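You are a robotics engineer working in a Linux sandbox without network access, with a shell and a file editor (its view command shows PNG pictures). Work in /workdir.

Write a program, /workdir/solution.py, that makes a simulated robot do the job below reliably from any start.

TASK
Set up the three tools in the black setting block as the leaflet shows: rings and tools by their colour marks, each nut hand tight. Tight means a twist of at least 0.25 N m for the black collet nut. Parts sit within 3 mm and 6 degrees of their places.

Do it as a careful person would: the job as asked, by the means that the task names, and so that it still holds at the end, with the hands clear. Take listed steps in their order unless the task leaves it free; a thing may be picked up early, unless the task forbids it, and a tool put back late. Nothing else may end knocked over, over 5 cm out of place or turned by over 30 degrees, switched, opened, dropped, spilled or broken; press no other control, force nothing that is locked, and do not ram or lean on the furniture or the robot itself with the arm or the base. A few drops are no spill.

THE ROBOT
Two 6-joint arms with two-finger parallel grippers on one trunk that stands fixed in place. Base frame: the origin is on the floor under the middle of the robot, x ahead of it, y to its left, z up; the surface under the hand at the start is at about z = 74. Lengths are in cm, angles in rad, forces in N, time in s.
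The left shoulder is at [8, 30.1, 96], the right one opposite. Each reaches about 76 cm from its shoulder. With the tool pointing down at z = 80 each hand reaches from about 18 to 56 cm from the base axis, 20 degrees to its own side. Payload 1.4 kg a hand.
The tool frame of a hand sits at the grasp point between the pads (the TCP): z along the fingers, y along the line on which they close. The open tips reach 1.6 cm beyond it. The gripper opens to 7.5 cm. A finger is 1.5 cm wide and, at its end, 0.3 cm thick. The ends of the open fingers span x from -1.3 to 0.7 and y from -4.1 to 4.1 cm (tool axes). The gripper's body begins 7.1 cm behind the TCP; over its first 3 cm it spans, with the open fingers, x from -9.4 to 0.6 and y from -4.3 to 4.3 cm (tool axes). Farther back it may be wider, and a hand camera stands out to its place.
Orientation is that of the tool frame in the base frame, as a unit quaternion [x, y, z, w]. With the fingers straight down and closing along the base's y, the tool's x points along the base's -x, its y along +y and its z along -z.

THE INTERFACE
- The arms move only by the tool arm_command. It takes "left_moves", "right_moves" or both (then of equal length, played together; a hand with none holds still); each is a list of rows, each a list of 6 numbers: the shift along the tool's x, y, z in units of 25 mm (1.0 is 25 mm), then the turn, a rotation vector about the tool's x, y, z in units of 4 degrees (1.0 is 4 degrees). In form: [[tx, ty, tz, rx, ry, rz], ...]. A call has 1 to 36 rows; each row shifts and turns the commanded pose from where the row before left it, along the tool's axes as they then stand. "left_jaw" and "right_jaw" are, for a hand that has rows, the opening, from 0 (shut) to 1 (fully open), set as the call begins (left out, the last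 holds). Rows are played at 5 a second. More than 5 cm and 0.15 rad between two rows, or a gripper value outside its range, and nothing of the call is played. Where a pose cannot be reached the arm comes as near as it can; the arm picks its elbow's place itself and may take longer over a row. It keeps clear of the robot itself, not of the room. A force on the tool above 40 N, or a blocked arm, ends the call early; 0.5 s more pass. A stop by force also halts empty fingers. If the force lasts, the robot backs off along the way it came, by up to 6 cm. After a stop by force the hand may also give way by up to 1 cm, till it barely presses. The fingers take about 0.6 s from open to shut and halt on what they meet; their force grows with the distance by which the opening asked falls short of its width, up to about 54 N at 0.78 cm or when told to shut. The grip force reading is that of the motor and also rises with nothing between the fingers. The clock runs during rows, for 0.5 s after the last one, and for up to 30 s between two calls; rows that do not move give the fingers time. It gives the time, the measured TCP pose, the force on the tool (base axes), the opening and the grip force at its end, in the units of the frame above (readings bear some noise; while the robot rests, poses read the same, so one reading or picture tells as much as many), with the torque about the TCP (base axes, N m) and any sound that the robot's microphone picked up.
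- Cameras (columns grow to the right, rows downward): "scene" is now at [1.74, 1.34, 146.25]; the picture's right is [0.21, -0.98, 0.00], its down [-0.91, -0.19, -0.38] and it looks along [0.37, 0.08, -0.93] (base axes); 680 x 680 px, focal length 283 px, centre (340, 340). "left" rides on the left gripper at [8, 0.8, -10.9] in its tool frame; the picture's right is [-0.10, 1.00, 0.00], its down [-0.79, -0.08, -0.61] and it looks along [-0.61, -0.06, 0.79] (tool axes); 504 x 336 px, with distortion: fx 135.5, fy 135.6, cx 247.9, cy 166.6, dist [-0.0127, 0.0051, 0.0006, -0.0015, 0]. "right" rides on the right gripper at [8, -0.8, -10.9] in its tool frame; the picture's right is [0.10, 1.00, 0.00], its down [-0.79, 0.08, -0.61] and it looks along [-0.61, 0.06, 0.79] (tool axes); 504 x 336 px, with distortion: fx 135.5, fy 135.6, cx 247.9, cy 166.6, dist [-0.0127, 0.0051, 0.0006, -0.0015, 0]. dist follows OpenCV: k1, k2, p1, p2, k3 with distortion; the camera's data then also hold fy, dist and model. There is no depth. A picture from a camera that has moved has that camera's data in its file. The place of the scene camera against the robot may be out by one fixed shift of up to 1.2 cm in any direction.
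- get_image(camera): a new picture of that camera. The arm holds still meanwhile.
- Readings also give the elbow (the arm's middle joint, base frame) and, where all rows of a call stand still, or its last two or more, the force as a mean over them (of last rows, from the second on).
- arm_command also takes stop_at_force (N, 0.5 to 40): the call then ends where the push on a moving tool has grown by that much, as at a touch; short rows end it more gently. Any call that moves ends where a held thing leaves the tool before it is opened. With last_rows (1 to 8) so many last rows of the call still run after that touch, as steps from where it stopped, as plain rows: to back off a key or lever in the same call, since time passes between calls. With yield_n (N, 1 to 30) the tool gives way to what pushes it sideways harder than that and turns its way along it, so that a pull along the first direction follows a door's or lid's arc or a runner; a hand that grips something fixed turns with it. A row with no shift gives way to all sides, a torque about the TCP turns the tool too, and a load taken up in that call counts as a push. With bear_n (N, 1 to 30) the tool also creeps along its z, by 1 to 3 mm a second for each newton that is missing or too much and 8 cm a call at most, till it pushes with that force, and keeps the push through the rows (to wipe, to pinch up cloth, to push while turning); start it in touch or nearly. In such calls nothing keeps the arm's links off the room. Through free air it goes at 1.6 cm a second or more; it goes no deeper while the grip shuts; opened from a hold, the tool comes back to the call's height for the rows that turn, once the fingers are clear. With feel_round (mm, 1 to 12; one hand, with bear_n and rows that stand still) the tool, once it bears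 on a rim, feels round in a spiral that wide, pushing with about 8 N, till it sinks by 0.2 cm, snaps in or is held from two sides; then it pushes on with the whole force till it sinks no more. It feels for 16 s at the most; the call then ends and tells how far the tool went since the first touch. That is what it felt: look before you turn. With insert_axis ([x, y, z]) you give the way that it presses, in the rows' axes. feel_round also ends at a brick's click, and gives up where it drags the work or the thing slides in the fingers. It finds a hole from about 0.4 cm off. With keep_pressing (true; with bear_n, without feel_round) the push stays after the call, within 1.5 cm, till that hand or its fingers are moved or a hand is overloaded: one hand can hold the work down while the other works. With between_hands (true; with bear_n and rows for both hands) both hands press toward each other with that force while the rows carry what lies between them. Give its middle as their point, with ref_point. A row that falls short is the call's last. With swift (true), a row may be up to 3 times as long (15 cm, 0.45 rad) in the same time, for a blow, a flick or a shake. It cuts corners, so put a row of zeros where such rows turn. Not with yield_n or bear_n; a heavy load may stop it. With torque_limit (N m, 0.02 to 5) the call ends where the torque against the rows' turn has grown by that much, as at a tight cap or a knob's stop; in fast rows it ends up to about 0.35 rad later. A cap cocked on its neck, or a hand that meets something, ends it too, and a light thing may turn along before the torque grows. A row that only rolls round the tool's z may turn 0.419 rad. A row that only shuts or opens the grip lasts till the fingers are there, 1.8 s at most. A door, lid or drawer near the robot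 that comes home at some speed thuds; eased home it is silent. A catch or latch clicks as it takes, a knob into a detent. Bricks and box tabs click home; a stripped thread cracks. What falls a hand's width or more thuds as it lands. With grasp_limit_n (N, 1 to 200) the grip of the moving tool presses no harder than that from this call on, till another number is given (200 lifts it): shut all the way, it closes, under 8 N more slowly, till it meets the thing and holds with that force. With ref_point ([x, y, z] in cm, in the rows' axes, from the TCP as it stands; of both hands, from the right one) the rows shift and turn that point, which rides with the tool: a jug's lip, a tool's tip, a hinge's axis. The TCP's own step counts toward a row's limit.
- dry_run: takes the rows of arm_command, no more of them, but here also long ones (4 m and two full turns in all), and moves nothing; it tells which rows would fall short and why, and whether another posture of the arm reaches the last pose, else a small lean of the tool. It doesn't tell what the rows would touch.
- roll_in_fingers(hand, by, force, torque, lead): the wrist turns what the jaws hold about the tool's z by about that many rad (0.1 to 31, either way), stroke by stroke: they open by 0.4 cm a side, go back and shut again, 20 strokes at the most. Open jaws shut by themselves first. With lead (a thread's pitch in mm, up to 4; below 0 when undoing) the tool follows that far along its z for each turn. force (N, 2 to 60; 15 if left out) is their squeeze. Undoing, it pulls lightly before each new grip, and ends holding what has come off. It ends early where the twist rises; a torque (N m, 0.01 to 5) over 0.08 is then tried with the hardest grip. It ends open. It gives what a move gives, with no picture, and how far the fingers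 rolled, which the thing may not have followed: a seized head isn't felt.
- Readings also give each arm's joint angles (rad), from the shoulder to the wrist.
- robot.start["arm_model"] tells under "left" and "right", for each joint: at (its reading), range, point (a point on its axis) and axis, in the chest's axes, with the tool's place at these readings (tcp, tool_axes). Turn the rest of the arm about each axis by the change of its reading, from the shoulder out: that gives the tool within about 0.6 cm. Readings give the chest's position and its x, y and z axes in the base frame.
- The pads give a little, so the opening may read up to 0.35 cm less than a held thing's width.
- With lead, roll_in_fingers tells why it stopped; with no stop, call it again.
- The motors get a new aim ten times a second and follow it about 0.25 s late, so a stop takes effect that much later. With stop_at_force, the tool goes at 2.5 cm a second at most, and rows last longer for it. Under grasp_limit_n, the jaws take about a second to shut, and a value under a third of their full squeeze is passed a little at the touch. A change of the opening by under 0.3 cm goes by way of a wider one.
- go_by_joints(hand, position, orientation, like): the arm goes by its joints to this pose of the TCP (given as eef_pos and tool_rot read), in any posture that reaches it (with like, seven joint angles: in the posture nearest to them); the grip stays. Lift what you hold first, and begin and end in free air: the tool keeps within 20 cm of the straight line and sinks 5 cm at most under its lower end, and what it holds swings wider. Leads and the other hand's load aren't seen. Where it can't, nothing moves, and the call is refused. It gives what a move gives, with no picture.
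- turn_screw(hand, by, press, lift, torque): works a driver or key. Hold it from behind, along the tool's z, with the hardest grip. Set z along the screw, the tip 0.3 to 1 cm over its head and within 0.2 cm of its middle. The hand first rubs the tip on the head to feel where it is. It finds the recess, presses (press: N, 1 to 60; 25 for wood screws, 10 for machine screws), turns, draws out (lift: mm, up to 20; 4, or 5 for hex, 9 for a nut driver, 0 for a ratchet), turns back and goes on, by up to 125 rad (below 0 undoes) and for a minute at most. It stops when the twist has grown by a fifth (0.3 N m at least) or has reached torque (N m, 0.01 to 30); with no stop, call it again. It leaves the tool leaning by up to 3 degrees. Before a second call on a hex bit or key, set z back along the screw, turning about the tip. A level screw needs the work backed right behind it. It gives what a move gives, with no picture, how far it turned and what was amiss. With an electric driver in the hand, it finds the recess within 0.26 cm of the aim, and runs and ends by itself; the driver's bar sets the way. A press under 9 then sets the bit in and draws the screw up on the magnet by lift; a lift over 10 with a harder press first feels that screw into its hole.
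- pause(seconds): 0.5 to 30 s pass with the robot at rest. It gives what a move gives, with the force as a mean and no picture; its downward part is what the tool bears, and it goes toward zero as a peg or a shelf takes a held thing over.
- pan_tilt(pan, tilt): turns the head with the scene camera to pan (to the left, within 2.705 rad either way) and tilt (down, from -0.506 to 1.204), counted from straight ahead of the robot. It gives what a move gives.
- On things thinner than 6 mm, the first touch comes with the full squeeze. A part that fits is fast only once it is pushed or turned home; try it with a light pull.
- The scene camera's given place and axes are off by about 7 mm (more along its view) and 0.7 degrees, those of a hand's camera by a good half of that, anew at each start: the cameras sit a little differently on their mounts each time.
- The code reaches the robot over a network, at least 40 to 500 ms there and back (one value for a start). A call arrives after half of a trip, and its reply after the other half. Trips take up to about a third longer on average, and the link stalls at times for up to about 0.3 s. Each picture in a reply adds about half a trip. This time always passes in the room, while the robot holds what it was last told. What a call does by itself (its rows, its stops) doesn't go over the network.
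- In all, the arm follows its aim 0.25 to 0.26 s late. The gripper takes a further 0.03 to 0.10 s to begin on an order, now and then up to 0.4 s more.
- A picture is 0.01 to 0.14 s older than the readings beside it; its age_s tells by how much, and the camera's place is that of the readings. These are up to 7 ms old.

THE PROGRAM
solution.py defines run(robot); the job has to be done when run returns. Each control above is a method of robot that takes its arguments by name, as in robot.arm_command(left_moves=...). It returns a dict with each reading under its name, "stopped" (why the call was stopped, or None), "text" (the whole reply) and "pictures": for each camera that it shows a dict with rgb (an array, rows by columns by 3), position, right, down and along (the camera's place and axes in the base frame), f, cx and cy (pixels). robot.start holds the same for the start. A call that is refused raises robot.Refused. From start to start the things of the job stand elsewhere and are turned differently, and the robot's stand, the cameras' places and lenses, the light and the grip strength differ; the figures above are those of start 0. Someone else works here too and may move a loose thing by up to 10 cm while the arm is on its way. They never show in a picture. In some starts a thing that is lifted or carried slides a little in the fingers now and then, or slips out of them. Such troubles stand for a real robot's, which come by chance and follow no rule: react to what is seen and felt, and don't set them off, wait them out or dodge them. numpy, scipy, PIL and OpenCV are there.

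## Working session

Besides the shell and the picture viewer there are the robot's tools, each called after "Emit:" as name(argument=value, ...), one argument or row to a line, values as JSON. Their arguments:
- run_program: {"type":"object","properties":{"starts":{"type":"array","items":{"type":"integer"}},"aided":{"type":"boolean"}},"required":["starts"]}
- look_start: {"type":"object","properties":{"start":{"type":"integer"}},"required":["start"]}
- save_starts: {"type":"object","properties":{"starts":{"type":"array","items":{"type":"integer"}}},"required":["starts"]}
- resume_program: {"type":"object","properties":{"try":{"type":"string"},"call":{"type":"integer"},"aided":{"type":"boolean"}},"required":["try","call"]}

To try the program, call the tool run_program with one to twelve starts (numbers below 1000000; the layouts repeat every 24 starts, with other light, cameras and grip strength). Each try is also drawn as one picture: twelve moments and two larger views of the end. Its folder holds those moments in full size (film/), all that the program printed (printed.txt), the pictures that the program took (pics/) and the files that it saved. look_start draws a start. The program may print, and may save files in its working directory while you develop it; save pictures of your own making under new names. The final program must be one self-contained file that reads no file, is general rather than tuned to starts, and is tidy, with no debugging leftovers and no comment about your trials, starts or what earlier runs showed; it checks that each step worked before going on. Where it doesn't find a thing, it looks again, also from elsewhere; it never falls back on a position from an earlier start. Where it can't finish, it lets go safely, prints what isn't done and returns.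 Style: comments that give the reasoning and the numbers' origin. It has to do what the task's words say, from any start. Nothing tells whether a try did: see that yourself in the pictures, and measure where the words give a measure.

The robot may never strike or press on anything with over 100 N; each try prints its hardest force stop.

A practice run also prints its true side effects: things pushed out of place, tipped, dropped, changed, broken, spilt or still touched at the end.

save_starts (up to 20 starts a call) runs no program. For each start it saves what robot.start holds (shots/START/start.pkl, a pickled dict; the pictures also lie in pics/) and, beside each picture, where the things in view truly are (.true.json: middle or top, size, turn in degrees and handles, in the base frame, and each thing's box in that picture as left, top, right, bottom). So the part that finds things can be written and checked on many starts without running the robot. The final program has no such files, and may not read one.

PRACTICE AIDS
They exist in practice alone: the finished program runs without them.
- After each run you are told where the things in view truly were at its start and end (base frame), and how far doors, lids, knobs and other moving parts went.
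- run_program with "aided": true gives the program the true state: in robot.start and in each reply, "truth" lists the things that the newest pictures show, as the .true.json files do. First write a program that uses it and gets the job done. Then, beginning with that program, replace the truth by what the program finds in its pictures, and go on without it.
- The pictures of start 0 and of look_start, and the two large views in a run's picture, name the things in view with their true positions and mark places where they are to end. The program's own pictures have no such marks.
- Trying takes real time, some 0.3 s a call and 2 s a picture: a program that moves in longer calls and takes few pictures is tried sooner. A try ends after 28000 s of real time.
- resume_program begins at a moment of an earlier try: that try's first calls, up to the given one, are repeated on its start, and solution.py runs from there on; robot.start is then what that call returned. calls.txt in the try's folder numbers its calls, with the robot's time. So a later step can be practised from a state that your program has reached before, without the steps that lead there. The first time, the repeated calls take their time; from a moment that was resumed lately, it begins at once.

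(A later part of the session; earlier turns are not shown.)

```bash
cd /workdir; cat src/a_kin.py src/b_see.py
```

```text
"""Set up three tools in the setting block as the leaflet shows: chucks, rings, collets, nuts, tools.

The arms read a few degrees off, so the block itself serves as the measure: each picture is fitted to its
edges, and the arms' errors are worked out from those fits. All poses are 4 x 4 matrices in that
corrected frame (cm, rad); most functions also take stacks of them.
"""
import copy

import cv2
import numpy as np
from scipy.optimize import linear_sum_assignment
from scipy.spatial.transform import Rotation

HANDS = ("left", "right")
SIDE = {"left": 1.0, "right": -1.0}
EX, EY, EZ = np.eye(3)
TABLE = 74.0


class Trouble(Exception):
    """A step could not be done as planned."""


# ---------------------------------------------------------------------------------------------
# Poses and kinematics

def unit(v):
    return v / np.maximum(np.linalg.norm(v, axis=-1, keepdims=True), 1e-9)


def rot(v):
    return cv2.Rodrigues(np.asarray(v, float))[0]


def rotvec(R):
    return Rotation.from_matrix(R).as_rotvec()


def about(axis, angle):
    """The turn about the x, y or z axis (0, 1, 2)."""
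    R, i, j = np.zeros(np.shape(angle) + (3, 3)), (axis + 1) % 3, (axis + 2) % 3
    c, s = np.cos(angle), np.sin(angle)
    R[..., axis, axis], R[..., i, i], R[..., j, j], R[..., j, i], R[..., i, j] = 1, c, c, s, -s
    return R


def pose(R=np.eye(3), p=np.zeros(3)):
    T = np.zeros(np.broadcast_shapes(np.shape(R)[:-2], np.shape(p)[:-1]) + (4, 4))
    T[..., :3, :3], T[..., :3, 3], T[..., 3, 3] = R, p, 1
    return T


def inv(T):
    return np.linalg.inv(T)


def apply(T, P):
    return np.asarray(P, float) @ T[..., :3, :3].swapaxes(-1, -2) + (T[:3, 3] if T.ndim == 2 else T[..., None, :3, 3])


def shifted(T, by):
    return pose(T[..., :3, :3], T[..., :3, 3] + by)


def raised(T, height):
    return shifted(T, np.multiply.outer(height, EZ))


def spun(T, angle):
    """The pose turned about its own z."""
    return T @ pose(about(2, angle))


def nudged(T, x):
    """The pose turned about its own origin by x[:3] and shifted by x[3:], both in the outer frame."""
    return pose(rot(x[:3]) @ T[..., :3, :3], T[..., :3, 3] + x[3:])


def difference(A, B):
    """The nudge that takes pose B to pose A."""
    return np.r_[rotvec(A[:3, :3] @ B[:3, :3].T), A[:3, 3] - B[:3, 3]]


def attitude(heading, lean):
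    """Tool axes with the closing line level and the fingers leaning out toward the heading."""
    return about(2, heading) @ about(1, np.pi - lean)


# The arm's links and joint ranges, from robot.start["arm_model"]. The TCP lies CRANK off the roll axis.
UPPER, FORE, FORE_RISE = 26.4, np.hypot(24.5, 6.0), np.arctan2(6.0, 24.5)
WRIST, HAND, CRANK = 7.4, 16.63, 4.4
SHOULDER = {hand: np.array([6.0, 30.0 * SIDE[hand], 96.0]) for hand in HANDS}
Q_LOW = np.array([-2.583, -1.536, 0.035, -1.536, 0.035, -2.059])
Q_HIGH = np.array([3.019, 2.059, 3.054, 1.536, 3.107, 2.059])


def chain(hand, q):
    """Points and axes of the six joints, and the tool's pose."""
    s, q = SIDE[hand], np.moveaxis(q, -1, 0)
    R1 = about(2, -s * q[0])
    p2 = SHOULDER[hand] + 2.0 * R1[..., 0]
    p3 = p2 + UPPER * (R1 @ about(1, q[1]))[..., 2]
    p4 = p3 + FORE * (R1 @ about(1, q[1] + q[2] - np.pi / 2 - FORE_RISE))[..., 0]
    R4 = R1 @ about(1, q[1] + q[2] + q[3] - np.pi / 2)
    p5 = p4 + WRIST * R4[..., 0]
    R5 = R4 @ about(2, s * (q[4] - np.pi / 2))
    R = R5 @ about(0, -s * q[5]) @ about(1, np.pi / 2)
    points = np.array([p2 - 2.0 * R1[..., 0], p2, p3, p4, p5, p5])
    axes = np.array([-s * R1[..., 2], R1[..., 1], R1[..., 1], R1[..., 1], s * R4[..., 2], -s * R5[..., 0]])
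    return points, axes, pose(R, p5 + HAND * R[..., 2] + CRANK * R[..., 0])


def forward(hand, q):
    return chain(hand, q)[2]


def inverse(hand, T):
    """Joint angles for a tool pose, with the elbow up; NaN beyond the arm's length."""
    s, R = SIDE[hand], T[..., :3, :3]
    x, y, z = np.moveaxis(T[..., :3, 3] - HAND * R[..., 2] - CRANK * R[..., 0] - SHOULDER[hand], -1, 0)
    heading = np.arctan2(y, x)
    L = about(2, -heading) @ R
    swing, pitch = np.arcsin(np.clip(L[..., 1, 2], -1, 1)), np.arctan2(-L[..., 2, 2], L[..., 0, 2])
    r, h = np.hypot(x, y) - 2.0 - WRIST * np.cos(pitch), z + WRIST * np.sin(pitch)
    c = (r * r + h * h - UPPER ** 2 - FORE ** 2) / (2 * UPPER * FORE)
    bend = np.arccos(np.where(np.abs(c) <= 1, c, np.nan))
    lift, elbow = np.arctan2(r, h) - np.arctan2(FORE * np.sin(bend), UPPER + FORE * c), bend + FORE_RISE
    X = about(2, -swing) @ about(1, -pitch) @ L
    return np.stack([-s * heading, lift, elbow, pitch + np.pi / 2 - lift - elbow,
                     np.pi / 2 + s * swing, -s * np.arctan2(X[..., 2, 1], X[..., 1, 1])], axis=-1)


def leeway(q):
    """How far a posture is from the nearest joint's end (rad); negative where out of reach. With the elbow
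    within 0.4 rad of straight the arm sways, and the wrist whips round near its ends."""
    low = np.maximum(Q_LOW, (-9, -9, FORE_RISE + 0.38, -9, 0.25, -9))
    high = np.minimum(Q_HIGH, (9, 9, 2.65, 9, np.pi - 0.25, 9))         # folded further, the arm meets its shoulder
    return np.nan_to_num(np.minimum(q - low, high - q).min(axis=-1), nan=-1.0)


# ---------------------------------------------------------------------------------------------
# Pictures, and fitting outlines to their edges

WOOD = np.array([1.24, 1.0, 0.74], np.float32)   # every picture is balanced to give the bench this colour
DARK, BRIGHT = (-1, -1, -1), (1, 1, 1)


def sample(image, uv):
    """The image's channels at these pixels."""
    flat = np.clip(uv, -9.0, 999.0).astype(np.float32).reshape(-1, 2)
    n, width = len(flat), 1000                                          # remap takes maps of limited size only
    grid = np.concatenate([flat, np.zeros((width - n % width, 2), np.float32)]).reshape(-1, width, 2)
    out = cv2.remap(image, grid, None, cv2.INTER_LINEAR, borderMode=cv2.BORDER_REPLICATE)
    return out.reshape(-1, image.shape[2])[:n].reshape(uv.shape[:-1] + image.shape[2:])


class Shot:
    """One picture with its camera. `C` is the camera's pose (axes: right, down, along)."""

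    def __init__(self, picture):
        self.C = pose(np.array([picture[k] for k in ("right", "down", "along")]).T, picture["position"])
        self.focal = np.array([picture["f"], picture.get("fy", picture["f"])])
        self.centre = np.array([picture["cx"], picture["cy"]]) - 0.5    # pixel middles lie at whole numbers
        self.dist = picture.get("dist")
        self.image = cv2.GaussianBlur(np.asarray(picture["rgb"], np.float32), (0, 0), 0.6)
        self.clear = np.ones(self.image.shape[:2], bool)                # False where the robot hides the room
        self.softened, self.materials, self.located = {}, None, False

    def without(self, pieces):
        """The picture with convex pieces masked that stand between the camera and the room."""
        mask = np.zeros(self.clear.shape, np.uint8)
        for P in pieces:
            if ((P - self.C[:3, 3]) @ self.C[:3, 2] > 0.3).all():
                cv2.fillConvexPoly(mask, cv2.convexHull(np.clip(self.project(P), -2000, 2000).astype(np.int32)), 1)
        masked = copy.copy(self)
        masked.clear = self.clear & (cv2.dilate(mask, np.ones((5, 5))) == 0)
        return masked

    def balance(self):
        """Take out the camera's brightness and colour cast, by the wood that fills most of the bench."""
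        x, y = np.meshgrid(np.arange(28.0, 76.0, 1.5), np.arange(-60.0, 60.0, 1.5))
        P = np.c_[x.ravel(), y.ravel(), np.full(x.size, TABLE)]
        rgb = self.sample(self.project(P[self.sees(P)])) if self.sees(P).any() else np.zeros((0, 3))
        wood = rgb[(rgb[:, 0] > 1.25 * rgb[:, 2]) & (rgb[:, 0] < 2.6 * rgb[:, 2]) & (rgb[:, 1] > 25)]
        level = np.median(wood, axis=0) if len(wood) > 30 else self.image.mean() * WOOD
        self.image *= (WOOD / level).astype(np.float32)

    def project(self, P, C=None):
        C = self.C if C is None else C
        X = (np.asarray(P, float) - C[:3, 3]) @ C[:3, :3]
        z = np.maximum(X[..., 2], 1e-2)
        x, y = X[..., 0] / z, X[..., 1] / z
        if self.dist is not None:
            k1, k2, p1, p2 = self.dist[:4]
            r2 = np.minimum(x * x + y * y, 6.0)
            g = 1 + k1 * r2 + k2 * r2 * r2
            x, y = (x * g + 2 * p1 * x * y + p2 * (r2 + 2 * np.minimum(x * x, 6.0)),
                    y * g + 2 * p2 * x * y + p1 * (r2 + 2 * np.minimum(y * y, 6.0)))
        return np.stack([x, y], axis=-1) * self.focal + self.centre

    def open_at(self, uv, margin=3):
        h, w = self.clear.shape
        u, v = uv[..., 0], uv[..., 1]
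        inside = (u > margin) & (u < w - 1 - margin) & (v > margin) & (v < h - 1 - margin)
        return inside & self.clear[np.clip(v, 0, h - 1).astype(int), np.clip(u, 0, w - 1).astype(int)]

    def sees(self, P, C=None):
        C = self.C if C is None else C
        return self.open_at(self.project(P, C)) & ((P - C[:3, 3]) @ C[:3, 2] > 1.0)

    def sample(self, uv, blur=0):
        if blur and blur not in self.softened:
            self.softened[blur] = cv2.GaussianBlur(self.image, (0, 0), blur)
        return sample(self.softened[blur] if blur else self.image, uv)


class Outline:
    """Points on the edges of a model, each with the edge's direction, the way out of the thing, and
    the colour by which the thing differs from what lies beyond (zero: either way round)."""

    def __init__(self):
        self.P, self.along, self.out, self.step = (np.zeros((0, 3)) for _ in range(4))

    def add(self, P, along, out, step):
        step = np.asarray(step, float)
        step = step / np.maximum(np.linalg.norm(step, axis=-1, keepdims=True), 1e-9)
        for name, value in zip(("P", "along", "out", "step"), (P, along, out, step)):
            setattr(self, name, np.vstack([getattr(self, name), np.broadcast_to(value, np.shape(P))]))

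    def line(self, a, b, n, out, step):
        a, b = np.array(a, float), np.array(b, float)
        share = 0.07 + 0.86 * (np.arange(n) + 0.5) / n                  # corners are blurred: keep off them
        self.add(a + np.outer(share, b - a), (b - a) / np.linalg.norm(b - a), out, step)

    def keep(self, mask):
        self.P, self.along, self.out, self.step = self.P[mask], self.along[mask], self.out[mask], self.step[mask]
        return self

    def placed(self, T):
        other = Outline()
        other.add(apply(T, self.P), self.along @ T[:3, :3].T, self.out @ T[:3, :3].T, self.step)
        return other

    def drawn(self, shot, C=None):
        """Pixel, outward normal and visibility of each point."""
        uv = shot.project(self.P, C)
        t = shot.project(self.P + 0.05 * self.along, C) - uv
        normal = t[:, ::-1] * [-1, 1] / (np.linalg.norm(t, axis=1, keepdims=True) + 1e-9)
        outward = ((shot.project(self.P + 0.05 * self.out, C) - uv) * normal).sum(axis=1)
        return uv, normal * np.where(outward < 0, -1, 1)[:, None], shot.sees(self.P, C)

    def contrast(self, difference):
        """How well colour differences across the edges (points on the first axis) agree with the model."""
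        step = self.step.reshape((len(self.P),) + (1,) * (difference.ndim - 2) + (3,))
        return np.where(step.any(axis=-1), (difference * step).sum(axis=-1), np.linalg.norm(difference, axis=-1))

    def match(self, shot, C, reach):
        """The strongest fitting edge within `reach` px across each point: indices, pixels, normals."""
        uv, normal, ok = self.drawn(shot, C)
        offsets = np.arange(-reach - 1, reach + 1.01, 0.5)
        across = uv[:, None] + offsets[:, None] * normal[:, None]
        side = 0.8 * (normal[:, ::-1] * [-1, 1])[:, None]
        profile = (shot.sample(across - side) + shot.sample(across) + shot.sample(across + side)) / 3
        g, offsets = self.contrast(profile[:, :-2] - profile[:, 2:]), offsets[1:-1]
        best = np.argmax((g * (1 - 0.3 * (offsets / reach) ** 2))[:, 1:-1], axis=1) + 1
        a, b, c = (g[np.arange(len(g)), best + k] for k in (-1, 0, 1))
        shift = offsets[best] + 0.25 * (a - c) / np.minimum(a - 2 * b + c, -1e-6)
        ok &= (b > 0.03) & (b >= a) & (b >= c)                          # 0.03 is about twice the grain
        return np.nonzero(ok)[0], (uv + shift[:, None] * normal)[ok], normal[ok]


def robust_fit(residuals, x, mean, information, scale, sigma=0.7, rounds=3):
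    """Gauss-Newton on pixel residuals with Cauchy weights and a Gaussian prior. Neighbouring edge points
    err together, so `sigma` is set well above the 0.25 px by which they scatter."""
    for _ in range(rounds):
        r = residuals(x)
        J = np.array([(residuals(x + 1e-4 * e) - r) / 1e-4 for e in np.eye(len(x))]).T
        weight = 1 / (1 + (r / scale) ** 2) / sigma ** 2
        H = J.T @ (J * weight[:, None]) + information
        x = x - np.linalg.solve(H, J.T @ (weight * r) + information @ (x - mean))
    return x, np.linalg.inv(H), residuals(x)


def fit_camera(shot, outline, C0, covariance):
    """Fit a camera's pose to an outline, from the belief C0 with that covariance.
    Returns the nudge, its covariance, and the share of the visible points that lie on an edge."""
    information = np.linalg.inv(covariance)
    uv, normal, visible = outline.drawn(shot, C0)
    if visible.sum() < 12:
        return np.zeros(6), covariance, 0.0

    def refine(x, reaches):
        for reach in reaches:
            index, found, n = outline.match(shot, nudged(C0, x), reach)
            x, cov, r = robust_fit(
                lambda v: ((shot.project(outline.P[index], nudged(C0, v)) - found) * n).sum(axis=1),
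                x, np.zeros(6), information, reach / 4)
        return x, cov, (np.abs(r) < 0.8).sum() / max(shot.sees(outline.P, nudged(C0, x)).sum(), 12)

    draws = np.random.default_rng(0).standard_normal((1500, 6)) @ np.linalg.cholesky(covariance).T
    spread = np.mean([np.median(np.abs(shot.project(outline.P[visible], nudged(C0, x)) - uv[visible]))
                      for x in draws[:10]])
    if spread < 1.0:
        return refine(np.zeros(6), (4, 2, 2))
    # Too unsure for a local search: score poses drawn from the belief on a blurred picture first.
    scores = []
    for x in draws:
        p = shot.project(outline.P, nudged(C0, x))
        g = outline.contrast(shot.sample(p - 2.5 * normal, 2.0) - shot.sample(p + 2.5 * normal, 2.0))
        scores.append(np.clip(g, -0.2, 0.2)[shot.open_at(p)].sum())
    starts = [np.zeros(6)] + list(draws[np.argsort(scores)[-5:]])
    return max((refine(x, (7, 4, 3, 2, 2)) for x in starts), key=lambda fit: fit[2])


# The setting block and the bench round it, measured in hand-camera pictures. Origin: on the bench
# under the middle bore. The block is bolted down with its length along y, the red place on the left.
COLOURS = ("red", "yellow", "green")
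BORE_Y = {"red": 10.0, "yellow": 0.0, "green": -10.0}
BLOCK_TOP = 4.0
PAINT = {"red": (0.85, 0.35, 0.35), "yellow": (0.75, 0.65, 0.1), "green": (0.3, 0.85, 0.4)}


def ring_of(n):
    angle = np.linspace(0, 2 * np.pi, n, endpoint=False)
    return np.c_[np.cos(angle), np.sin(angle), np.zeros(n)]


def bench_outline(origin, eye, empty=COLOURS):
    """The fixed edges that a camera at `eye` can see; `empty` names the bores that hold nothing."""
    x, y, z = eye - origin
    o = Outline()
    for colour, m in BORE_Y.items():
        if x < -6.0:
            for s in (1, -1):
                o.line((-4.03, m + 2.57 * s, 1.2), (-4.03, m + 2.57 * s, 3.66), 4, s * EY, PAINT[colour])
            for h, s in ((1.2, -1), (3.66, 1)):
                o.line((-4.03, m - 2.57, h), (-4.03, m + 2.57, h), 7, s * EZ, PAINT[colour])
        if colour in empty:
            u = ring_of(20)
            u = u[np.abs(u[:, 0]) < 0.75]                               # the rest lies behind the lugs
            o.add(2.37 * u + (0, m, BLOCK_TOP), np.cross(EZ, u), u, DARK)
    if x < 4.0:
        for a, b in ((-14, -12), (-7.5, -2.5), (2.5, 7.5), (12, 14)):
            o.line((4.01, a, 4.04), (4.01, b, 4.04), 4, EX + EZ, DARK)
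    if x < -4.7:
        o.line((-4.71, -16.4, 0), (-4.71, 16.4, 0), 30, -EX - EZ, DARK)
    for s in (1, -1):
        if y * s > 16.4:
            o.line((-4.7, 16.41 * s, 0), (4.7, 16.41 * s, 0), 8, s * EY, DARK)
        if 14.5 - y * s > 0.9 * (z - BLOCK_TOP):
            o.line((-0.8, 14.48 * s, 4.04), (4.0, 14.48 * s, 4.04), 6, s * EY + EZ, DARK)
        for tape in (40.89, -40.99):                                    # the yellow tapes, 1.9 cm wide
            o.line((-22, tape + 0.96 * s, 0), (30, tape + 0.96 * s, 0), 24, s * EY, (0.1, 0.25, -1))
    if x > -23.5:
        o.line((-24.44, -70, 0), (-24.44, 70, 0), 50, -EX, (1, 0.5, -0.3))   # the bench's front edge
    return o.placed(pose(p=origin))


def leaflet_outline():
    """The leaflet, from the middle of its lower edge: 42 cm wide, it rises 26.5 cm over a depth of 14.6."""
    o = Outline()
    o.line((0, -21, 0.1), (0, 21, 0.1), 30, -EX - EZ, (0.2, 0.5, 1))
    o.line((14.6, -21, 26.5), (14.6, 21, 26.5), 20, EX + EZ, (1, 1, 0.3))
    for s in (1, -1):
        o.line((0, 21 * s, 0.1), (14.6, 21 * s, 26.5), 24, s * EY, BRIGHT)
    return o


def slide(outline, shots, middle, reach, turns=(0.0,)):
    """Where on the bench an outline fits best, within `reach` (x, y) of a point."""
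    shifts = np.mgrid[-reach[0]:reach[0]:0.6, -reach[1]:reach[1]:0.6, 0:1].reshape(3, -1).T
    scores = np.zeros((len(turns), len(shifts)))
    for k, turn in enumerate(turns):
        placed = outline.placed(pose(about(2, turn), middle))
        for shot in shots:
            uv, across = shot.project(placed.P[:, None] + shifts), 2.0 * placed.drawn(shot)[1][:, None]
            g = placed.contrast(shot.sample(uv - across, 1.5) - shot.sample(uv + across, 1.5))
            scores[k] += (np.clip(g, -0.2, 0.2) * shot.open_at(uv)).sum(axis=0)
    k, best = np.unravel_index(np.argmax(scores), scores.shape)
    return pose(about(2, turns[k]), middle + shifts[best])


def find_block(shot):
    """Where the block's origin lies, by sliding the bench's outline over the scene picture."""
    middle = np.array([55.0, 0.0, TABLE])
    return slide(bench_outline(np.zeros(3), shot.C[:3, 3] - middle), [shot], middle, (20, 40))[:3, 3]
```

```bash
cd /workdir; cat src/c_arm.py
```

```text
# ---------------------------------------------------------------------------------------------
# The hands

OPEN = 7.5
# Edges of the left hand as its camera sees them (the right hand is the mirror image), triangulated at
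# several openings: which finger (0: the motor behind them), two ends, the way out along y, points.
# A finger's y counts outward from its pad.
HAND_EDGES = ((-1, (0.58, 0.28, 1.20), (0.56, 0.60, -0.51), 1, 6), (-1, (0.59, 0.63, -1.07), (0.59, 2.17, -4.73), 1, 14),
              (1, (0.56, 0.31, 1.22), (0.57, 0.61, -0.48), 1, 6), (1, (0.57, 0.67, -1.06), (0.57, 1.83, -3.84), 1, 10),
              (-1, (-1.18, 0.0, 0.84), (-3.73, 0.12, -2.12), -1, 14), (1, (-1.15, 0.0, 0.84), (-3.64, 0.14, -2.02), -1, 14),
              (0, (-3.70, 2.65, -10.06), (-3.76, 2.72, -13.51), 1, 8), (0, (-3.76, -2.75, -10.09), (-3.73, -2.75, -13.52), -1, 8))
# A finger's sections from the tip back: z, how far it reaches along -x, its thickness. Its front is at x = 0.6.
FINGER = ((1.6, 0.9, 0.3), (0.4, 1.55, 0.45), (-0.8, 2.6, 0.7), (-2.0, 3.65, 1.1), (-3.3, 4.8, 1.65),
          (-4.6, 9.4, 2.2), (-6.0, 9.4, 2.9))


def hand_outline(hand, opening):
    outline = Outline()
    for finger, a, b, out, n in HAND_EDGES:
        mirror, slide = np.array([1, (finger or 1) * SIDE[hand], 1]), abs(finger) * opening / 2 * EY
        outline.line((a + slide) * mirror, (b + slide) * mirror, n, out * EY * mirror, DARK)
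    return outline


def hand_pieces(opening):
    """Corners of the convex pieces of a hand that its own camera sees, in tool axes."""
    pieces = [np.array([(x, s * (opening / 2 + y), z) for z, back, thick in FINGER[k:k + 2]
                        for x in (0.6, -back) for y in (0, thick)])
              for s in (1, -1) for k in range(len(FINGER) - 1)]
    for (x0, x1), half, (z0, z1) in (((-1.0, 0.6), 4.0, (-7.1, -5.8)), ((-9.4, 0.0), 4.4, (-8.5, -7.0)),
                                     ((-7.0, -2.5), 2.8, (-15.5, -8.5))):
        pieces.append(np.array([(x, y, z) for x in (x0, x1) for y in (-half, half) for z in (z0, z1)]))
    return pieces


def hand_balls(hand, opening):
    """Balls (x, y, z, radius) that enclose a hand and its wrist. Those behind the fingers are 0.5 cm oversize."""
    z, back, thick = np.array(FINGER)[::-1].T
    balls = [(9.0, 0.8 * SIDE[hand], -12.2, 2.5), (-CRANK, 0, -12.0, 4.3), (-CRANK, 0, -HAND, 5.5), (-CRANK, 0, -20.0, 5.5)]
    balls += [(x, 0, -12.5, 1.7) for x in (1.0, 3.5, 6.0)]
    balls += [(x, y, -7.4, 2.1) for x in (-8.0, -CRANK, -0.8) for y in (-3, 0, 3)]
    for level in np.arange(1.35, -6.0, -0.7):
        reach, radius = np.interp(level, z, back), max(np.interp(level, z, thick) / 2, 0.25)
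        balls += [(x, s * (opening / 2 + radius), level, radius) for s in (1, -1)
                  for x in np.linspace(0.6 - radius, radius - reach, int(reach / (radius + 0.6)) + 2)]
    return np.array(balls)


# ---------------------------------------------------------------------------------------------
# What an arm's readings truly mean

# Unknowns of one arm and their spread: six joint offsets, the backlash of six joints, and a turn and
# shift each of the shoulder and of the tool. The shoulder's shift takes up the scene camera's error too.
ARM_SPREAD = np.r_[[0.035] * 6, [0.002] * 6, [0.02] * 3, [1.5] * 3, [0.01] * 3, [0.2] * 3]
# What these leave unexplained is about 0.2 degrees and 0.7 mm at the tool, and changes with the posture.
LOCAL_SPREAD = np.r_[[0.0035] * 3, [0.07] * 3]
# Friction lets each joint rest this far behind its command (rad), measured by stepping to and fro.
PLAY = np.radians([0.25, 0.75, 0.7, 0.5, 0.45, 0.4])
STIFFNESS = np.array([80.0, 80.0, 80.0, 10.0, 10.0, 10.0])             # N m per rad, from the sag under a chuck


def lever(point):
    """Carries a small turn and shift (see `nudged`) to a place that lies `point` away."""
    A = np.eye(6)
    A[3:, :3] = np.cross(np.eye(3), point).T
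    return A


def between(A, B, step, turn):
    """Poses on the straight way from A (left out) to B."""
    d = difference(B, A)
    n = int(max(np.linalg.norm(d[3:]) / step, np.linalg.norm(d[:3]) / turn)) + 1
    return [nudged(A, d * k / n) for k in range(1, n + 1)]


def reading(reply, hand):
    return pose(Rotation.from_quat(reply[hand + "_tool_rot"]).as_matrix(), reply[hand + "_eef_pos"])


class Arm:
    def __init__(self, hand, start):
        self.hand = hand
        self.shoulder = pose(p=SHOULDER[hand])
        self.aim = reading(start, hand)
        self.mount = self.given_mount = inv(self.aim) @ Shot(start["pictures"][hand]).C
        self.theta, self.covariance = np.zeros(24), np.diag(ARM_SPREAD ** 2)
        self.sightings = []
        self.way = np.zeros(6)                # -1 to 1: the way each joint last moved
        self.bias, self.play = np.zeros(6), PLAY.copy()
        self.force, self.exerted = np.zeros(3), np.zeros(3)             # asked of the hand, and so far ramped up
        self.part, self.hold = None, None     # what the hand holds, and its pose in tool axes
        self.widths = None                    # the least and the most that it can measure between the pads
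        self.taken = None                     # the pose and place that it came from, and the tool's pose there
        self.failed = []                      # tool poses at which a grasp has come to nothing
        self.read(start)
        self.wanted, self.local, self.local_q = self.q, np.zeros(6), self.q

    def read(self, reply):
        self.q = np.delete(reply[self.hand + "_joint angles"], 2)       # the third reading is always zero
        self.opening = reply[self.hand + "_opening"]

    def read_off(self, shot):
        """The arm may creep on by a few mm after a call. A picture's given pose tells the readings of its own time."""
        q = inverse(self.hand, shot.C @ inv(self.given_mount))
        self.q = q if np.abs(q - self.q).max() < 0.1 else self.q

    def holds(self, margin):
        return self.widths[0] - margin < self.opening < self.widths[1] + margin

    def stretch(self, q, force):
        """How far each joint's spring is stretched when the hand exerts this force."""
        points, axes, T = chain(self.hand, q)
        return np.cross(axes, T[:3, 3] - points) @ force / 100 / STIFFNESS

    def target(self, way):
        """The pose to command for the wanted readings. Each joint is led by its sag, by its play in this way,
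        and by the stretch that gives the force asked of the hand."""
        lead = self.bias + self.play * way + self.stretch(self.wanted, self.exerted)
        return forward(self.hand, np.clip(self.wanted + lead, Q_LOW, Q_HIGH))

    def commands(self, route):
        """Commanded poses, from the present one on, for as much of a route as one call holds. That much is
        taken off the route."""
        poses = [self.aim]
        while route and len(poses) < 33:
            self.way = np.clip(self.way + (route[0] - self.wanted) / 0.0015, -1, 1)
            self.exerted = self.exerted + np.clip(self.force - self.exerted, -2.0, 2.0)    # 2 N a row is gentle
            self.wanted = route.pop(0)
            poses += between(poses[-1], self.target(self.way), 4.8, 0.145)      # just within a row's limits
        return poses

    def route(self, poses):
        """The readings for a list of true poses."""
        route, way, last = [], self.way, self.wanted
        for T in poses:
            q = self.joints(T, way)
            if not (np.all(q > Q_LOW) and np.all(q < Q_HIGH)):
                raise Trouble("a pose lies beyond the %s arm's reach" % self.hand)
            way = np.clip(way + (q - last) / 0.0015, -1, 1)
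            last = self.joints(T, way)
            route.append(q if np.isnan(last).any() else last)
            last = route[-1]
        return route

    def feel_friction(self):
        """After a move in free air, put what each joint fell short down to its sag and its play."""
        short = (self.wanted - self.q) * (np.abs(self.way) > 0.99)
        self.bias = np.clip(self.bias + 0.75 * short, -0.045, 0.045)
        self.play = np.clip(self.play + 0.15 * short * self.way, 0.4 * PLAY, 2 * PLAY)
        self.wanted = self.q

    def ends(self, theta):
        base = self.shoulder @ pose(rot(theta[12:15]), theta[15:18]) @ inv(self.shoulder)
        return base, pose(rot(theta[18:21]), theta[21:24])

    def model(self, q, way, theta):
        """The tool's true pose by the model, and how it changes with the unknowns."""
        points, axes, T = chain(self.hand, q + theta[:6] + theta[6:12] * way)
        base, tool = self.ends(theta)
        T, points, axes = base @ T @ tool, apply(base, points), axes @ base[:3, :3].T
        joints = np.hstack([axes, np.cross(axes, T[:3, 3] - points)]).T
        return T, np.hstack([joints, joints * way, lever(T[:3, 3] - points[0]), np.kron(np.eye(2), T[:3, :3])])

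    def local_at(self, q):
        """The last picture's leftover error holds for postures within about 0.4 rad of its own."""
        return self.local * np.exp(-np.sum((q - self.local_q) ** 2) / 0.4 ** 2)

    def true(self, q=None):
        q = self.q if q is None else q
        return nudged(self.model(q, self.way, self.theta)[0], self.local_at(q))

    def roughly(self, q):
        """True poses for a stack of readings, to within 2 mm."""
        base, tool = self.ends(self.theta)
        return base @ forward(self.hand, q + self.theta[:6]) @ tool

    def forearm(self, q):
        """Four points on the outer half of the forearm, for a stack of readings."""
        elbow, wrist = chain(self.hand, q + self.theta[:6])[0][2:4]
        return apply(self.ends(self.theta)[0], np.linspace(elbow, wrist, 7)[3:])

    def joints(self, T, way=0.0):
        """The readings at which the tool truly stands at T; NaN beyond the arm's length."""
        base, tool = self.ends(self.theta)
        offsets = self.theta[:6] + self.theta[6:12] * way
        q = inverse(self.hand, inv(base) @ T @ inv(tool)) - offsets
        if T.ndim == 2 and not np.isnan(q).any():
            q = inverse(self.hand, inv(base) @ nudged(T, -self.local_at(q)) @ inv(tool)) - offsets
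        return q

    def camera(self):
        """The belief about the camera's pose, and its covariance."""
        J, T = self.model(self.q, self.way, self.theta)[1], self.true()
        A = lever(T[:3, :3] @ self.mount[:3, 3])
        return T @ self.mount, A @ (J @ self.covariance @ J.T + np.diag((1.5 * LOCAL_SPREAD) ** 2)) @ A.T

    def learn(self, C, covariance):
        """Take in a measured camera pose, and fit the unknowns anew to all that has been measured."""
        T = C @ inv(self.mount)
        A = lever(T[:3, 3] - C[:3, 3])
        local = np.diag(LOCAL_SPREAD ** 2)
        self.sightings = self.sightings[:8] + self.sightings[8:][-50:]  # the first ones span the whole bench
        self.sightings.append((self.q, self.way.copy(), T, np.linalg.inv(A @ covariance @ A.T + local)))
        for _ in range(2):
            H, g = np.diag(ARM_SPREAD ** -2.0), -self.theta / ARM_SPREAD ** 2
            for k, (q, way, seen, information) in enumerate(self.sightings):
                predicted, J = self.model(q, way, self.theta)
                r = difference(seen, predicted)
                weight = 1 / (1 + r @ information @ r / 30) if len(self.sightings) > 8 else 1.0
                H += weight * J.T @ information @ J
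                g += weight * J.T @ information @ r
            self.covariance = np.linalg.inv(H)
            self.theta = self.theta + self.covariance @ g
        left_over = difference(T, self.model(self.q, self.way, self.theta)[0])
        self.local, self.local_q = local @ self.sightings[-1][3] @ left_over, self.q
```

```bash
cd /workdir; cat src/d_parts.py
```

```text
# ---------------------------------------------------------------------------------------------
# The parts

MATERIALS = ("mirror", "grey", "dark", "gold") + COLOURS + ("wood",)
NOTHING = -1


def materials(shot):
    """How much each pixel looks like each material, 0 to 1. The bounds lie between the values that the
    surfaces show in balanced pictures: wood has a redness of 0.2 and a blueness of -0.28, steel 0.07 and -0.03,
    and paper differs from steel only by its lightness of 0.55. Upright steel mirrors the bench and has no look of its own."""
    def ramp(x, none, full):
        return np.clip((x - none) / (full - none), 0, 1)

    if shot.materials is None:
        rgb = np.log(shot.image + 0.06)
        light, red, blue = rgb.mean(axis=-1), rgb[..., 0] - rgb[..., 1], rgb[..., 2] - rgb[..., 1]
        warm = ramp(abs(red - 0.23), 0.3, 0.15)
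        shot.materials = np.stack([
            np.zeros_like(light),
            ramp(abs(blue), 0.22, 0.09) * ramp(abs(red - 0.07), 0.25, 0.12) * ramp(light, -1.0, -0.5)
            * ramp(light, 0.5, 0.25),
            ramp(light, -0.3, -1.0) * ramp(abs(red - 0.12), 0.45, 0.3) * ramp(abs(blue + 0.15), 0.55, 0.35),
            ramp(blue, -0.35, -0.6) * warm,
            ramp(red, 0.35, 0.7) * ramp(blue, -0.7, -0.4),
            ramp(blue, -0.45, -0.8) * warm,
            ramp(red, 0.0, -0.35) * ramp(blue, 0.0, -0.2),
            ramp(abs(blue + 0.3), 0.17, 0.09) * ramp(abs(red - 0.2), 0.12, 0.06) * ramp(light, -1.1, -0.7)], axis=-1)
    return shot.materials


class Shape:
    """A turned part. Its profile runs from the foot up the outside and down the bore, as (radius,
    height, material up to the next corner); it was measured in close pictures. `tip` is how far above
    the foot the fingertips end, `seat` the foot's height over the bench in its place, and `gates`
    the heights at which it may catch on the way there. `lying` is for a part that has toppled: the height
    of its foot's middle, the tilt of its axis, and how far from the foot its widest part can be gripped.
    `sure` is the evidence from which it counts as seen: between what it gives and what other things give."""

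    FINE = 0.025

    def __init__(self, name, step, profile, width, tip, seat, gates, lying, sure,
                 weight=0.5, squeeze=40, colour=None, flats=np.inf):
        self.name, self.step, self.colour, self.flats, self.sure = name, step, colour, flats, sure
        self.width, self.tip, self.seat, self.gates, self.lying = width, tip, seat, gates, lying
        self.weight, self.squeeze = weight, squeeze                     # N
        self.corners = np.array([corner[:2] for corner in profile])
        self.material = np.array([MATERIALS.index(corner[2]) for corner in profile] + [NOTHING])
        self.radius, self.height = self.corners.max(axis=0)
        self.opening = width + 2.0
        self.slim = self.height > 6 * width                             # these stand only in the tool stand
        self.hover = max(self.height - tip + 1.5, 3.5)                  # from this far up the fingers clear its top
        # The part's axis crosses the pads 0.7 cm from their ends, or 1.1 cm where the part is big enough.
        self.pad = np.array([-0.1, 0, 0.9 if self.height < 5 else 0.5])
        self.tips = np.array([(x, 0, z) for z, back, _ in FINGER[:3] for x in (0.6, -back)]) - self.pad
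        self.sides = list(zip(self.corners, np.roll(self.corners, -1, axis=0)))
        self.normals = unit(np.array([(b[1] - a[1], a[0] - b[0]) for a, b in self.sides]))
        # The section as a picture: each cell inside holds the number of the nearest side.
        grid = np.stack(np.meshgrid(np.arange(0, self.radius + 0.1, self.FINE),
                                    np.arange(0, self.height + 0.1, self.FINE)), axis=-1)
        inside = cv2.fillPoly(np.zeros(grid.shape[:2], np.uint8), [np.round(self.corners / self.FINE).astype(np.int32)], 1)
        away = [np.linalg.norm(a + np.clip((grid - a) @ (b - a) / np.sum((b - a) ** 2), 0.02, 0.98)[..., None] * (b - a)
                               - grid, axis=-1) + 9 * (a[0] == b[0] == 0) for a, b in self.sides]
        self.section = np.where(inside, np.argmin(away, axis=0), NOTHING)
        self.skin = np.vstack([self.circle(*(a + (b - a) * share), 0.35) for a, b in self.sides
                               for share in np.linspace(0, 1, int(np.linalg.norm(b - a) / 0.5) + 1, endpoint=False)])

    def grasp(self, heading, lean):
        """The tool's pose in the axes of the standing part."""
        R = attitude(heading, lean)
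        return pose(R, np.multiply.outer(self.tip - (R[..., 2, :] @ self.tips.T).min(axis=-1), EZ) - R @ self.pad)

    def side_grasp(self, R):
        """The tool's pose in the axes of the lying part, given its axes there. The fingertips end on the bench at most."""
        height, tilt, waist = self.lying
        up = about(1, np.radians(tilt))[2]
        lowest = height + waist * up[2] + (up @ R @ self.tips.T).min(axis=-1)
        return pose(R, waist * EZ - R @ self.pad + np.multiply.outer(np.maximum(0.05 - lowest, 0), up))

    def circle(self, r, z, spacing):
        P = r * ring_of(int(2 * np.pi * r / spacing) + 1) + z * EZ
        P[:, 1] = np.clip(P[:, 1], -self.flats, self.flats)
        return P

    def side_at(self, P):
        """The side nearest to each point that lies inside the part."""
        rows, columns = self.section.shape
        r = np.minimum(np.hypot(P[..., 0], P[..., 1]) / self.FINE + 0.5, columns - 1).astype(int)
        z = np.clip(P[..., 2] / self.FINE + 0.5, -1, rows - 1)
        side, across = np.where(z < 0, NOTHING, self.section[z.astype(int), r]), np.abs(P[..., 1]) - self.flats
        return np.where(across > 0, NOTHING, np.where(across > -0.06, np.minimum(side, 0), side))   # flats are as side 0

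    def first_hit(self, eye, up, P):
        """Follow the rays from the eye through the points: the material that each meets, and how far past its point."""
        ray, reach = unit(P - eye), np.hypot(self.radius, self.height / 2)
        depth = ((self.height / 2 * EZ - P) * ray).sum(axis=1)[:, None] + np.arange(-reach, reach, 0.06)
        sides = self.side_at((P[:, None] + depth[..., None] * ray[:, None]).astype(np.float32))
        rows, first = np.arange(len(P)), np.argmax(sides != NOTHING, axis=1)
        side, depth = sides[rows, first], depth[rows, first]
        return self.shown(side, P + depth[:, None] * ray, eye, up), np.where(side == NOTHING, np.inf, depth)

    def shown(self, sides, P, eye, up):
        """The material that these sides show at the points P. Steel that has toppled looks grey only
        where it mirrors the room above."""
        material = self.material[sides]
        if abs(up[2]) > 0.7:
            return material
        normal = self.normals[sides][..., :1] * unit(P * (1, 1, 0)) + self.normals[sides][..., 1:] * EZ
        view = unit(eye - P)
        facing = (normal * view).sum(axis=-1)
        return np.where((material == 0) | (material == 1), 2 * facing * (normal @ up) > view @ up, material)

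    def edges(self, eye, up):
        """Points and directions of all rims and limbs, and of the bands of light on toppled steel."""
        for side, ((r0, z0), (r1, z1)) in enumerate(self.sides):
            if r0 > 0.45:
                P = self.circle(r0, z0, 0.3)
                yield P, np.roll(P, -1, axis=0) - np.roll(P, 1, axis=0)
            if z1 - z0 < 0.45:
                continue
            cosine = (r0 + (r1 - r0) * (eye[2] - z0) / (z1 - z0)) / np.hypot(*eye[:2])
            ways = [about(2, np.arctan2(eye[1], eye[0]) + turn * np.arccos(cosine))[:, 0] for turn in (1, -1) if abs(cosine) < 1]
            round_about = ring_of(120)
            looks = self.shown(np.full(120, side), (r0 + r1) / 2 * round_about + (z0 + z1) / 2 * EZ, eye, up)
            for u in ways + list(round_about[looks != np.roll(looks, 1)]):
                if max(r0, r1) * abs(u[1]) < self.flats:
                    share = np.arange(0.15, z1 - z0 - 0.1, 0.25) / (z1 - z0)
                    yield (np.outer(r0 + (r1 - r0) * share, u) + np.outer(z0 + (z1 - z0) * share, EZ),
                           np.tile((r1 - r0) * u + (z1 - z0) * EZ, (len(share), 1)))

    def outline(self, T, shot):
        """The edges that the picture shows of the part at pose T, with the materials on their two sides."""
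        eye, up = apply(inv(T), shot.C[:3, 3]), T[2, :3]
        P, along = map(np.vstack, zip(*self.edges(eye, up)))
        out = unit(np.cross(along, P - eye))
        (a, depth_a), (b, depth_b) = self.first_hit(eye, up, P - 0.1 * out), self.first_hit(eye, up, P + 0.1 * out)
        swap = (depth_b < depth_a) & ((a == NOTHING) | (b != 0)) | (a == 0) & (b != NOTHING)
        a, b, out[swap] = np.where(swap, b, a), np.where(swap, a, b), -out[swap]
        ok = (a != b) & (np.minimum(depth_a, depth_b) > -0.7) & shot.sees(apply(T, P))
        outline = Outline()
        outline.add(P[ok], unit(along[ok]), out[ok], (0, 0, 0))
        return outline.placed(T), np.maximum(np.c_[a, b][ok], 0)


def tool(name, colour, head, width, lying):
    shank = [(0, 0, "mirror"), (0.58, 0, "mirror"), (0.58, 4.05, colour)]
    return Shape(name, "tool", shank + head, width, 5.5, 8.4, (11.8,), lying + (6.7,), 0.27, colour=colour)


SHAPES = [
    Shape("collet chuck", "chuck",
          [(0, 0, "mirror"), (2.2, 0, "mirror"), (2.3, 3.2, "mirror"), (3.12, 3.2, "mirror"), (3.15, 5.75, "grey"),
           (2.0, 5.8, "mirror"), (2.0, 8.1, "grey"), (1.57, 8.1, "grey"), (1.55, 9.75, "grey"), (1.22, 9.78, "dark"),
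           (0.9, 7.4, "dark"), (0, 7.4, "dark")], 4.0, 6.05, 1.0, (4.0,), (2.9, 90, 4.5), 0.16, 6.6, 200, flats=2.65),
    Shape("spring collet", "collet",
          [(0.55, 0, "mirror"), (0.9, 0, "mirror"), (1.25, 2.5, "mirror"), (1.2, 3.1, "grey"), (1.05, 3.4, "grey"),
           (0.58, 3.35, "dark")], 2.5, 2.05, 8.4, (10.8,), (0.85, 82, 2.9), 0.38),
    Shape("collet nut", "nut",
          [(1.6, 0, "dark"), (2.1, 0, "dark"), (2.1, 1.8, "dark"), (1.95, 1.85, "dark"), (1.87, 2.3, "dark"),
           (0.9, 2.3, "dark"), (0.9, 1.8, "dark"), (1.6, 1.8, "dark")], 4.2, 0.45, 10.75, (11.8,), (2.1, 90, 1.2), 0.31, 1.0),
    tool("twist drill", "red", [(0.58, 5.55, "gold"), (0.48, 11.1, "gold"), (0, 11.4, "gold")], 1.2, (0.58, 90)),
    tool("countersink", "yellow", [(0.58, 5.7, "dark"), (1.2, 6.1, "dark"), (1.25, 7.2, "dark"), (0, 8.5, "dark")],
         2.5, (0.55, 83)),
    tool("edge finder", "green", [(0.58, 5.65, "dark"), (0.85, 5.7, "dark"), (0.85, 8.6, "dark"), (0.2, 8.8, "mirror"),
                                  (0.2, 10.4, "mirror"), (0.4, 10.8, "mirror"), (0, 11.2, "mirror")], 1.7, (0.55, 87)),
] + [Shape(c + " ring", "ring", [(2.1, 0, c), (2.65, 0, c), (2.6, 1.36, c), (2.12, 1.4, c)],
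           5.3, 0.2, 6.8, (10.8, 9.1), (2.65, 90, 0.7), 0.33, 0.1, 35, c) for c in COLOURS]
CHUCK, COLLET, NUT = SHAPES[:3]
STEPS = ("chuck", "ring", "collet", "nut", "tool")                       # the leaflet's order


def evidence(shape, T, shots, nudges=np.zeros((1, 6))):
    """For each small move of the part about its middle: how well the two sides of its outline show the
    materials that they should (-1 to 1). Also the weight of what is in view."""
    middle, total, weight = apply(T, shape.height / 2 * EZ), np.zeros(len(nudges)), 0.0
    for shot in shots:
        sharpness = shot.focal[0] / np.linalg.norm(middle - shot.C[:3, 3])          # px per cm
        if sharpness < 2.5:
            continue
        outline, sides = shape.outline(T, shot)
        outline, sides = outline.keep(sides[:, 0] > 0), sides[sides[:, 0] > 0]
        if not len(sides):
            continue
        across = max(1.1, 0.16 * sharpness) * outline.drawn(shot)[1][:, None]
        uv = shot.project(outline.P[:, None] + nudges[:, 3:] + np.cross(nudges[:, :3], (outline.P - middle)[:, None]))
        step = sample(materials(shot), uv - across) - sample(materials(shot), uv + across)
        rows = np.arange(len(sides))
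        g = (step[rows, :, sides[:, 0]] - step[rows, :, sides[:, 1]]) / (1 + (sides[:, 1:] > 0))
        total, weight = total + min(sharpness, 8) * g.sum(axis=0), weight + min(sharpness, 8) * len(g)
    return total / max(weight, 60.0), weight


def moved(shape, T, x):
    """The pose after a turn x[:3] about the part's middle and a shift x[3:]."""
    half = pose(p=shape.height / 2 * EZ)
    return nudged(T @ half, x) @ inv(half)


def lies(T):
    return abs(T[2, 2]) < 0.7


def other_way_round(shape, T):
    """The resting pose with head and foot exchanged."""
    return moved(shape, T, np.r_[np.pi * (EZ if lies(T) else EY), 0, 0, 0])


def search(shape, T, shots, spread, rounds=(1.0, 0.35)):
    """The best of poses drawn round T, in narrowing rounds. The columns of `spread` are the ways the pose may be off."""
    draws = np.random.default_rng(1).uniform(-1.7, 1.7, (300, spread.shape[1]))
    draws[0] = 0
    for scale in rounds:
        nudges = scale * draws @ spread.T
        scores = evidence(shape, T, shots, nudges)[0]
        T = moved(shape, T, nudges[np.argmax(scores)])
    return T, scores.max()


def fit_part(shape, T, shots, spread, reaches=(3, 2, 2)):
    """Fit the outline to the pictures' edges. Returns the pose and the share of the points that lie on an edge."""
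    x, information, share = np.zeros(spread.shape[1]), np.eye(spread.shape[1]), 0.0
    for reach in reaches:
        at, seen, count = moved(shape, T, spread @ x), [], 0
        for shot in shots:
            outline = shape.outline(at, shot)[0]
            if len(outline.P):
                index, found, normal = outline.match(shot, shot.C, reach)
                seen.append((shot, apply(inv(at), outline.P[index]), found, normal))
                count += len(outline.P)
        if count < 10:
            return T, 0.0
        x, _, r = robust_fit(lambda v: np.concatenate([
            ((shot.project(apply(moved(shape, T, spread @ v), P)) - found) * normal).sum(axis=1)
            for shot, P, found, normal in seen]), x, np.zeros(len(x)), information, reach / 3, sigma=1.5)
        share = (np.abs(r) < 1.0).sum() / count
    return moved(shape, T, spread @ x), share


def freedom(**ways):
    """A `spread` from named ways in the base frame: turns rx, ry, rz (rad) and shifts x, y, z (cm)."""
    return np.array([size * np.eye(6)[("rx", "ry", "rz", "x", "y", "z").index(way)] for way, size in ways.items()]).T


def settled(shape, T, shots, doubt):
    """A resting part's pose, fitted from a guess that is off by about `doubt` (cm), and the evidence
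    for it, counted so that 1 is enough."""
    ways = dict(x=doubt, y=doubt, rz=0.3 * doubt) if lies(T) else dict(x=doubt, y=doubt)
    T, score = search(shape, T, shots, freedom(**ways))
    if score > 0.7 * shape.sure:
        if shape is CHUCK and not lies(T):
            turns = spun(T, np.radians(np.arange(-90, 90, 10)))
            T, ways["rz"] = max(turns, key=lambda U: evidence(shape, U, shots)[0][0]), 0.3
        T, share = fit_part(shape, T, shots, 0.6 * freedom(**ways))
        score = max(score, evidence(shape, T, shots)[0][0])
        if lies(T):                           # only the finer edges tell its head from its foot
            return T, (score + share) / 2 / max(shape.sure, 0.3)
    return T, score / shape.sure


def shows_band(shape, T, shots):
    """Whether a tool's colour band is seen where it should be. Any dark edge may pass for the rest of it."""
    band = apply(T, np.outer((4.4, 4.8, 5.2), EZ))
    return any(sample(materials(shot), shot.project(band))[:, MATERIALS.index(shape.colour)].max() > 0.5 for shot in shots)


def standing(shape, seat, shots):
    """How high a part stands over its seat, and the evidence that it is there at all."""
    if shape.step == "ring":                  # the chuck hides its far side, and mirrors its near side
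        neck = apply(raised(seat, CHUCK.seat - shape.seat), CHUCK.skin[CHUCK.skin[:, 2] > 7.2])
        shots = [shot.without([neck]) for shot in shots]
    T, score = search(shape, raised(seat, 1.0), shots, freedom(x=0.06, y=0.06, z=1.2), (1.0, 0.3))
    T = fit_part(shape, T, shots, freedom(x=0.05, y=0.05, z=0.3))[0]
    return T[2, 3] - seat[2, 3], max(score, evidence(shape, T, shots)[0][0])


def centred(hold):
    """A pose in tool axes as the closed pads leave it: the part's axis lies midway between them."""
    axis = hold[:3, 2] * (1, 0, 1)
    return pose(rot(np.cross(hold[:3, 2], axis / np.linalg.norm(axis))) @ hold[:3, :3], hold[:3, 3] * (1, 0, 1))


def contrast(shape, T, shot):
    """How strongly the picture shows the part's level edges, whatever lies on their two sides (0 to 1).
    Steel in the hand takes on any look, but its rims still show."""
    outline, middle = shape.outline(T, shot)[0], apply(T, shape.height / 2 * EZ)
    uv, normal, _ = outline.drawn(shot)
    level = np.abs(normal @ unit(shot.project(middle + EZ) - shot.project(middle)))
    step = np.log((shot.sample(uv + 1.5 * normal) + 0.06) / (shot.sample(uv - 1.5 * normal) + 0.06))
    return np.minimum(np.abs(step).mean(axis=1) / 0.4, 1) @ level / max(level.sum(), 5)


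def in_hand(shape, T, hold, shot):
    """A held part's pose in the axes of the tool at T. One picture can't tell lower from nearer, but between
    the pads a part only slides the way its weight pulls. A slide has to show clearly, the more so from straight above."""
    slides = np.r_[-0.3:0.31:0.15, 0.6:0.6 + 0.3 * shape.height:0.15]
    poses = raised(T @ hold, -slides)
    scores = [contrast(shape, U, shot) + 0.3 * evidence(shape, U, [shot])[0][0] for U in poses]
    sideways = np.linalg.norm(unit(T[:3, 3] - shot.C[:3, 3])[:2])
    best = np.argmax(scores - 0.07 / max(sideways, 0.1) * (slides > 0.5))
    closing = T[:3, 1]
    spread = np.c_[np.r_[0, 0, 0, 0.04 * np.cross(EZ, closing)], np.r_[0, 0, 0, 0.2 * EZ], np.r_[0.015 * closing, 0, 0, 0]]
    return inv(T) @ fit_part(shape, poses[best] if slides[best] > 0.5 else T @ hold, [shot], spread)[0]
```

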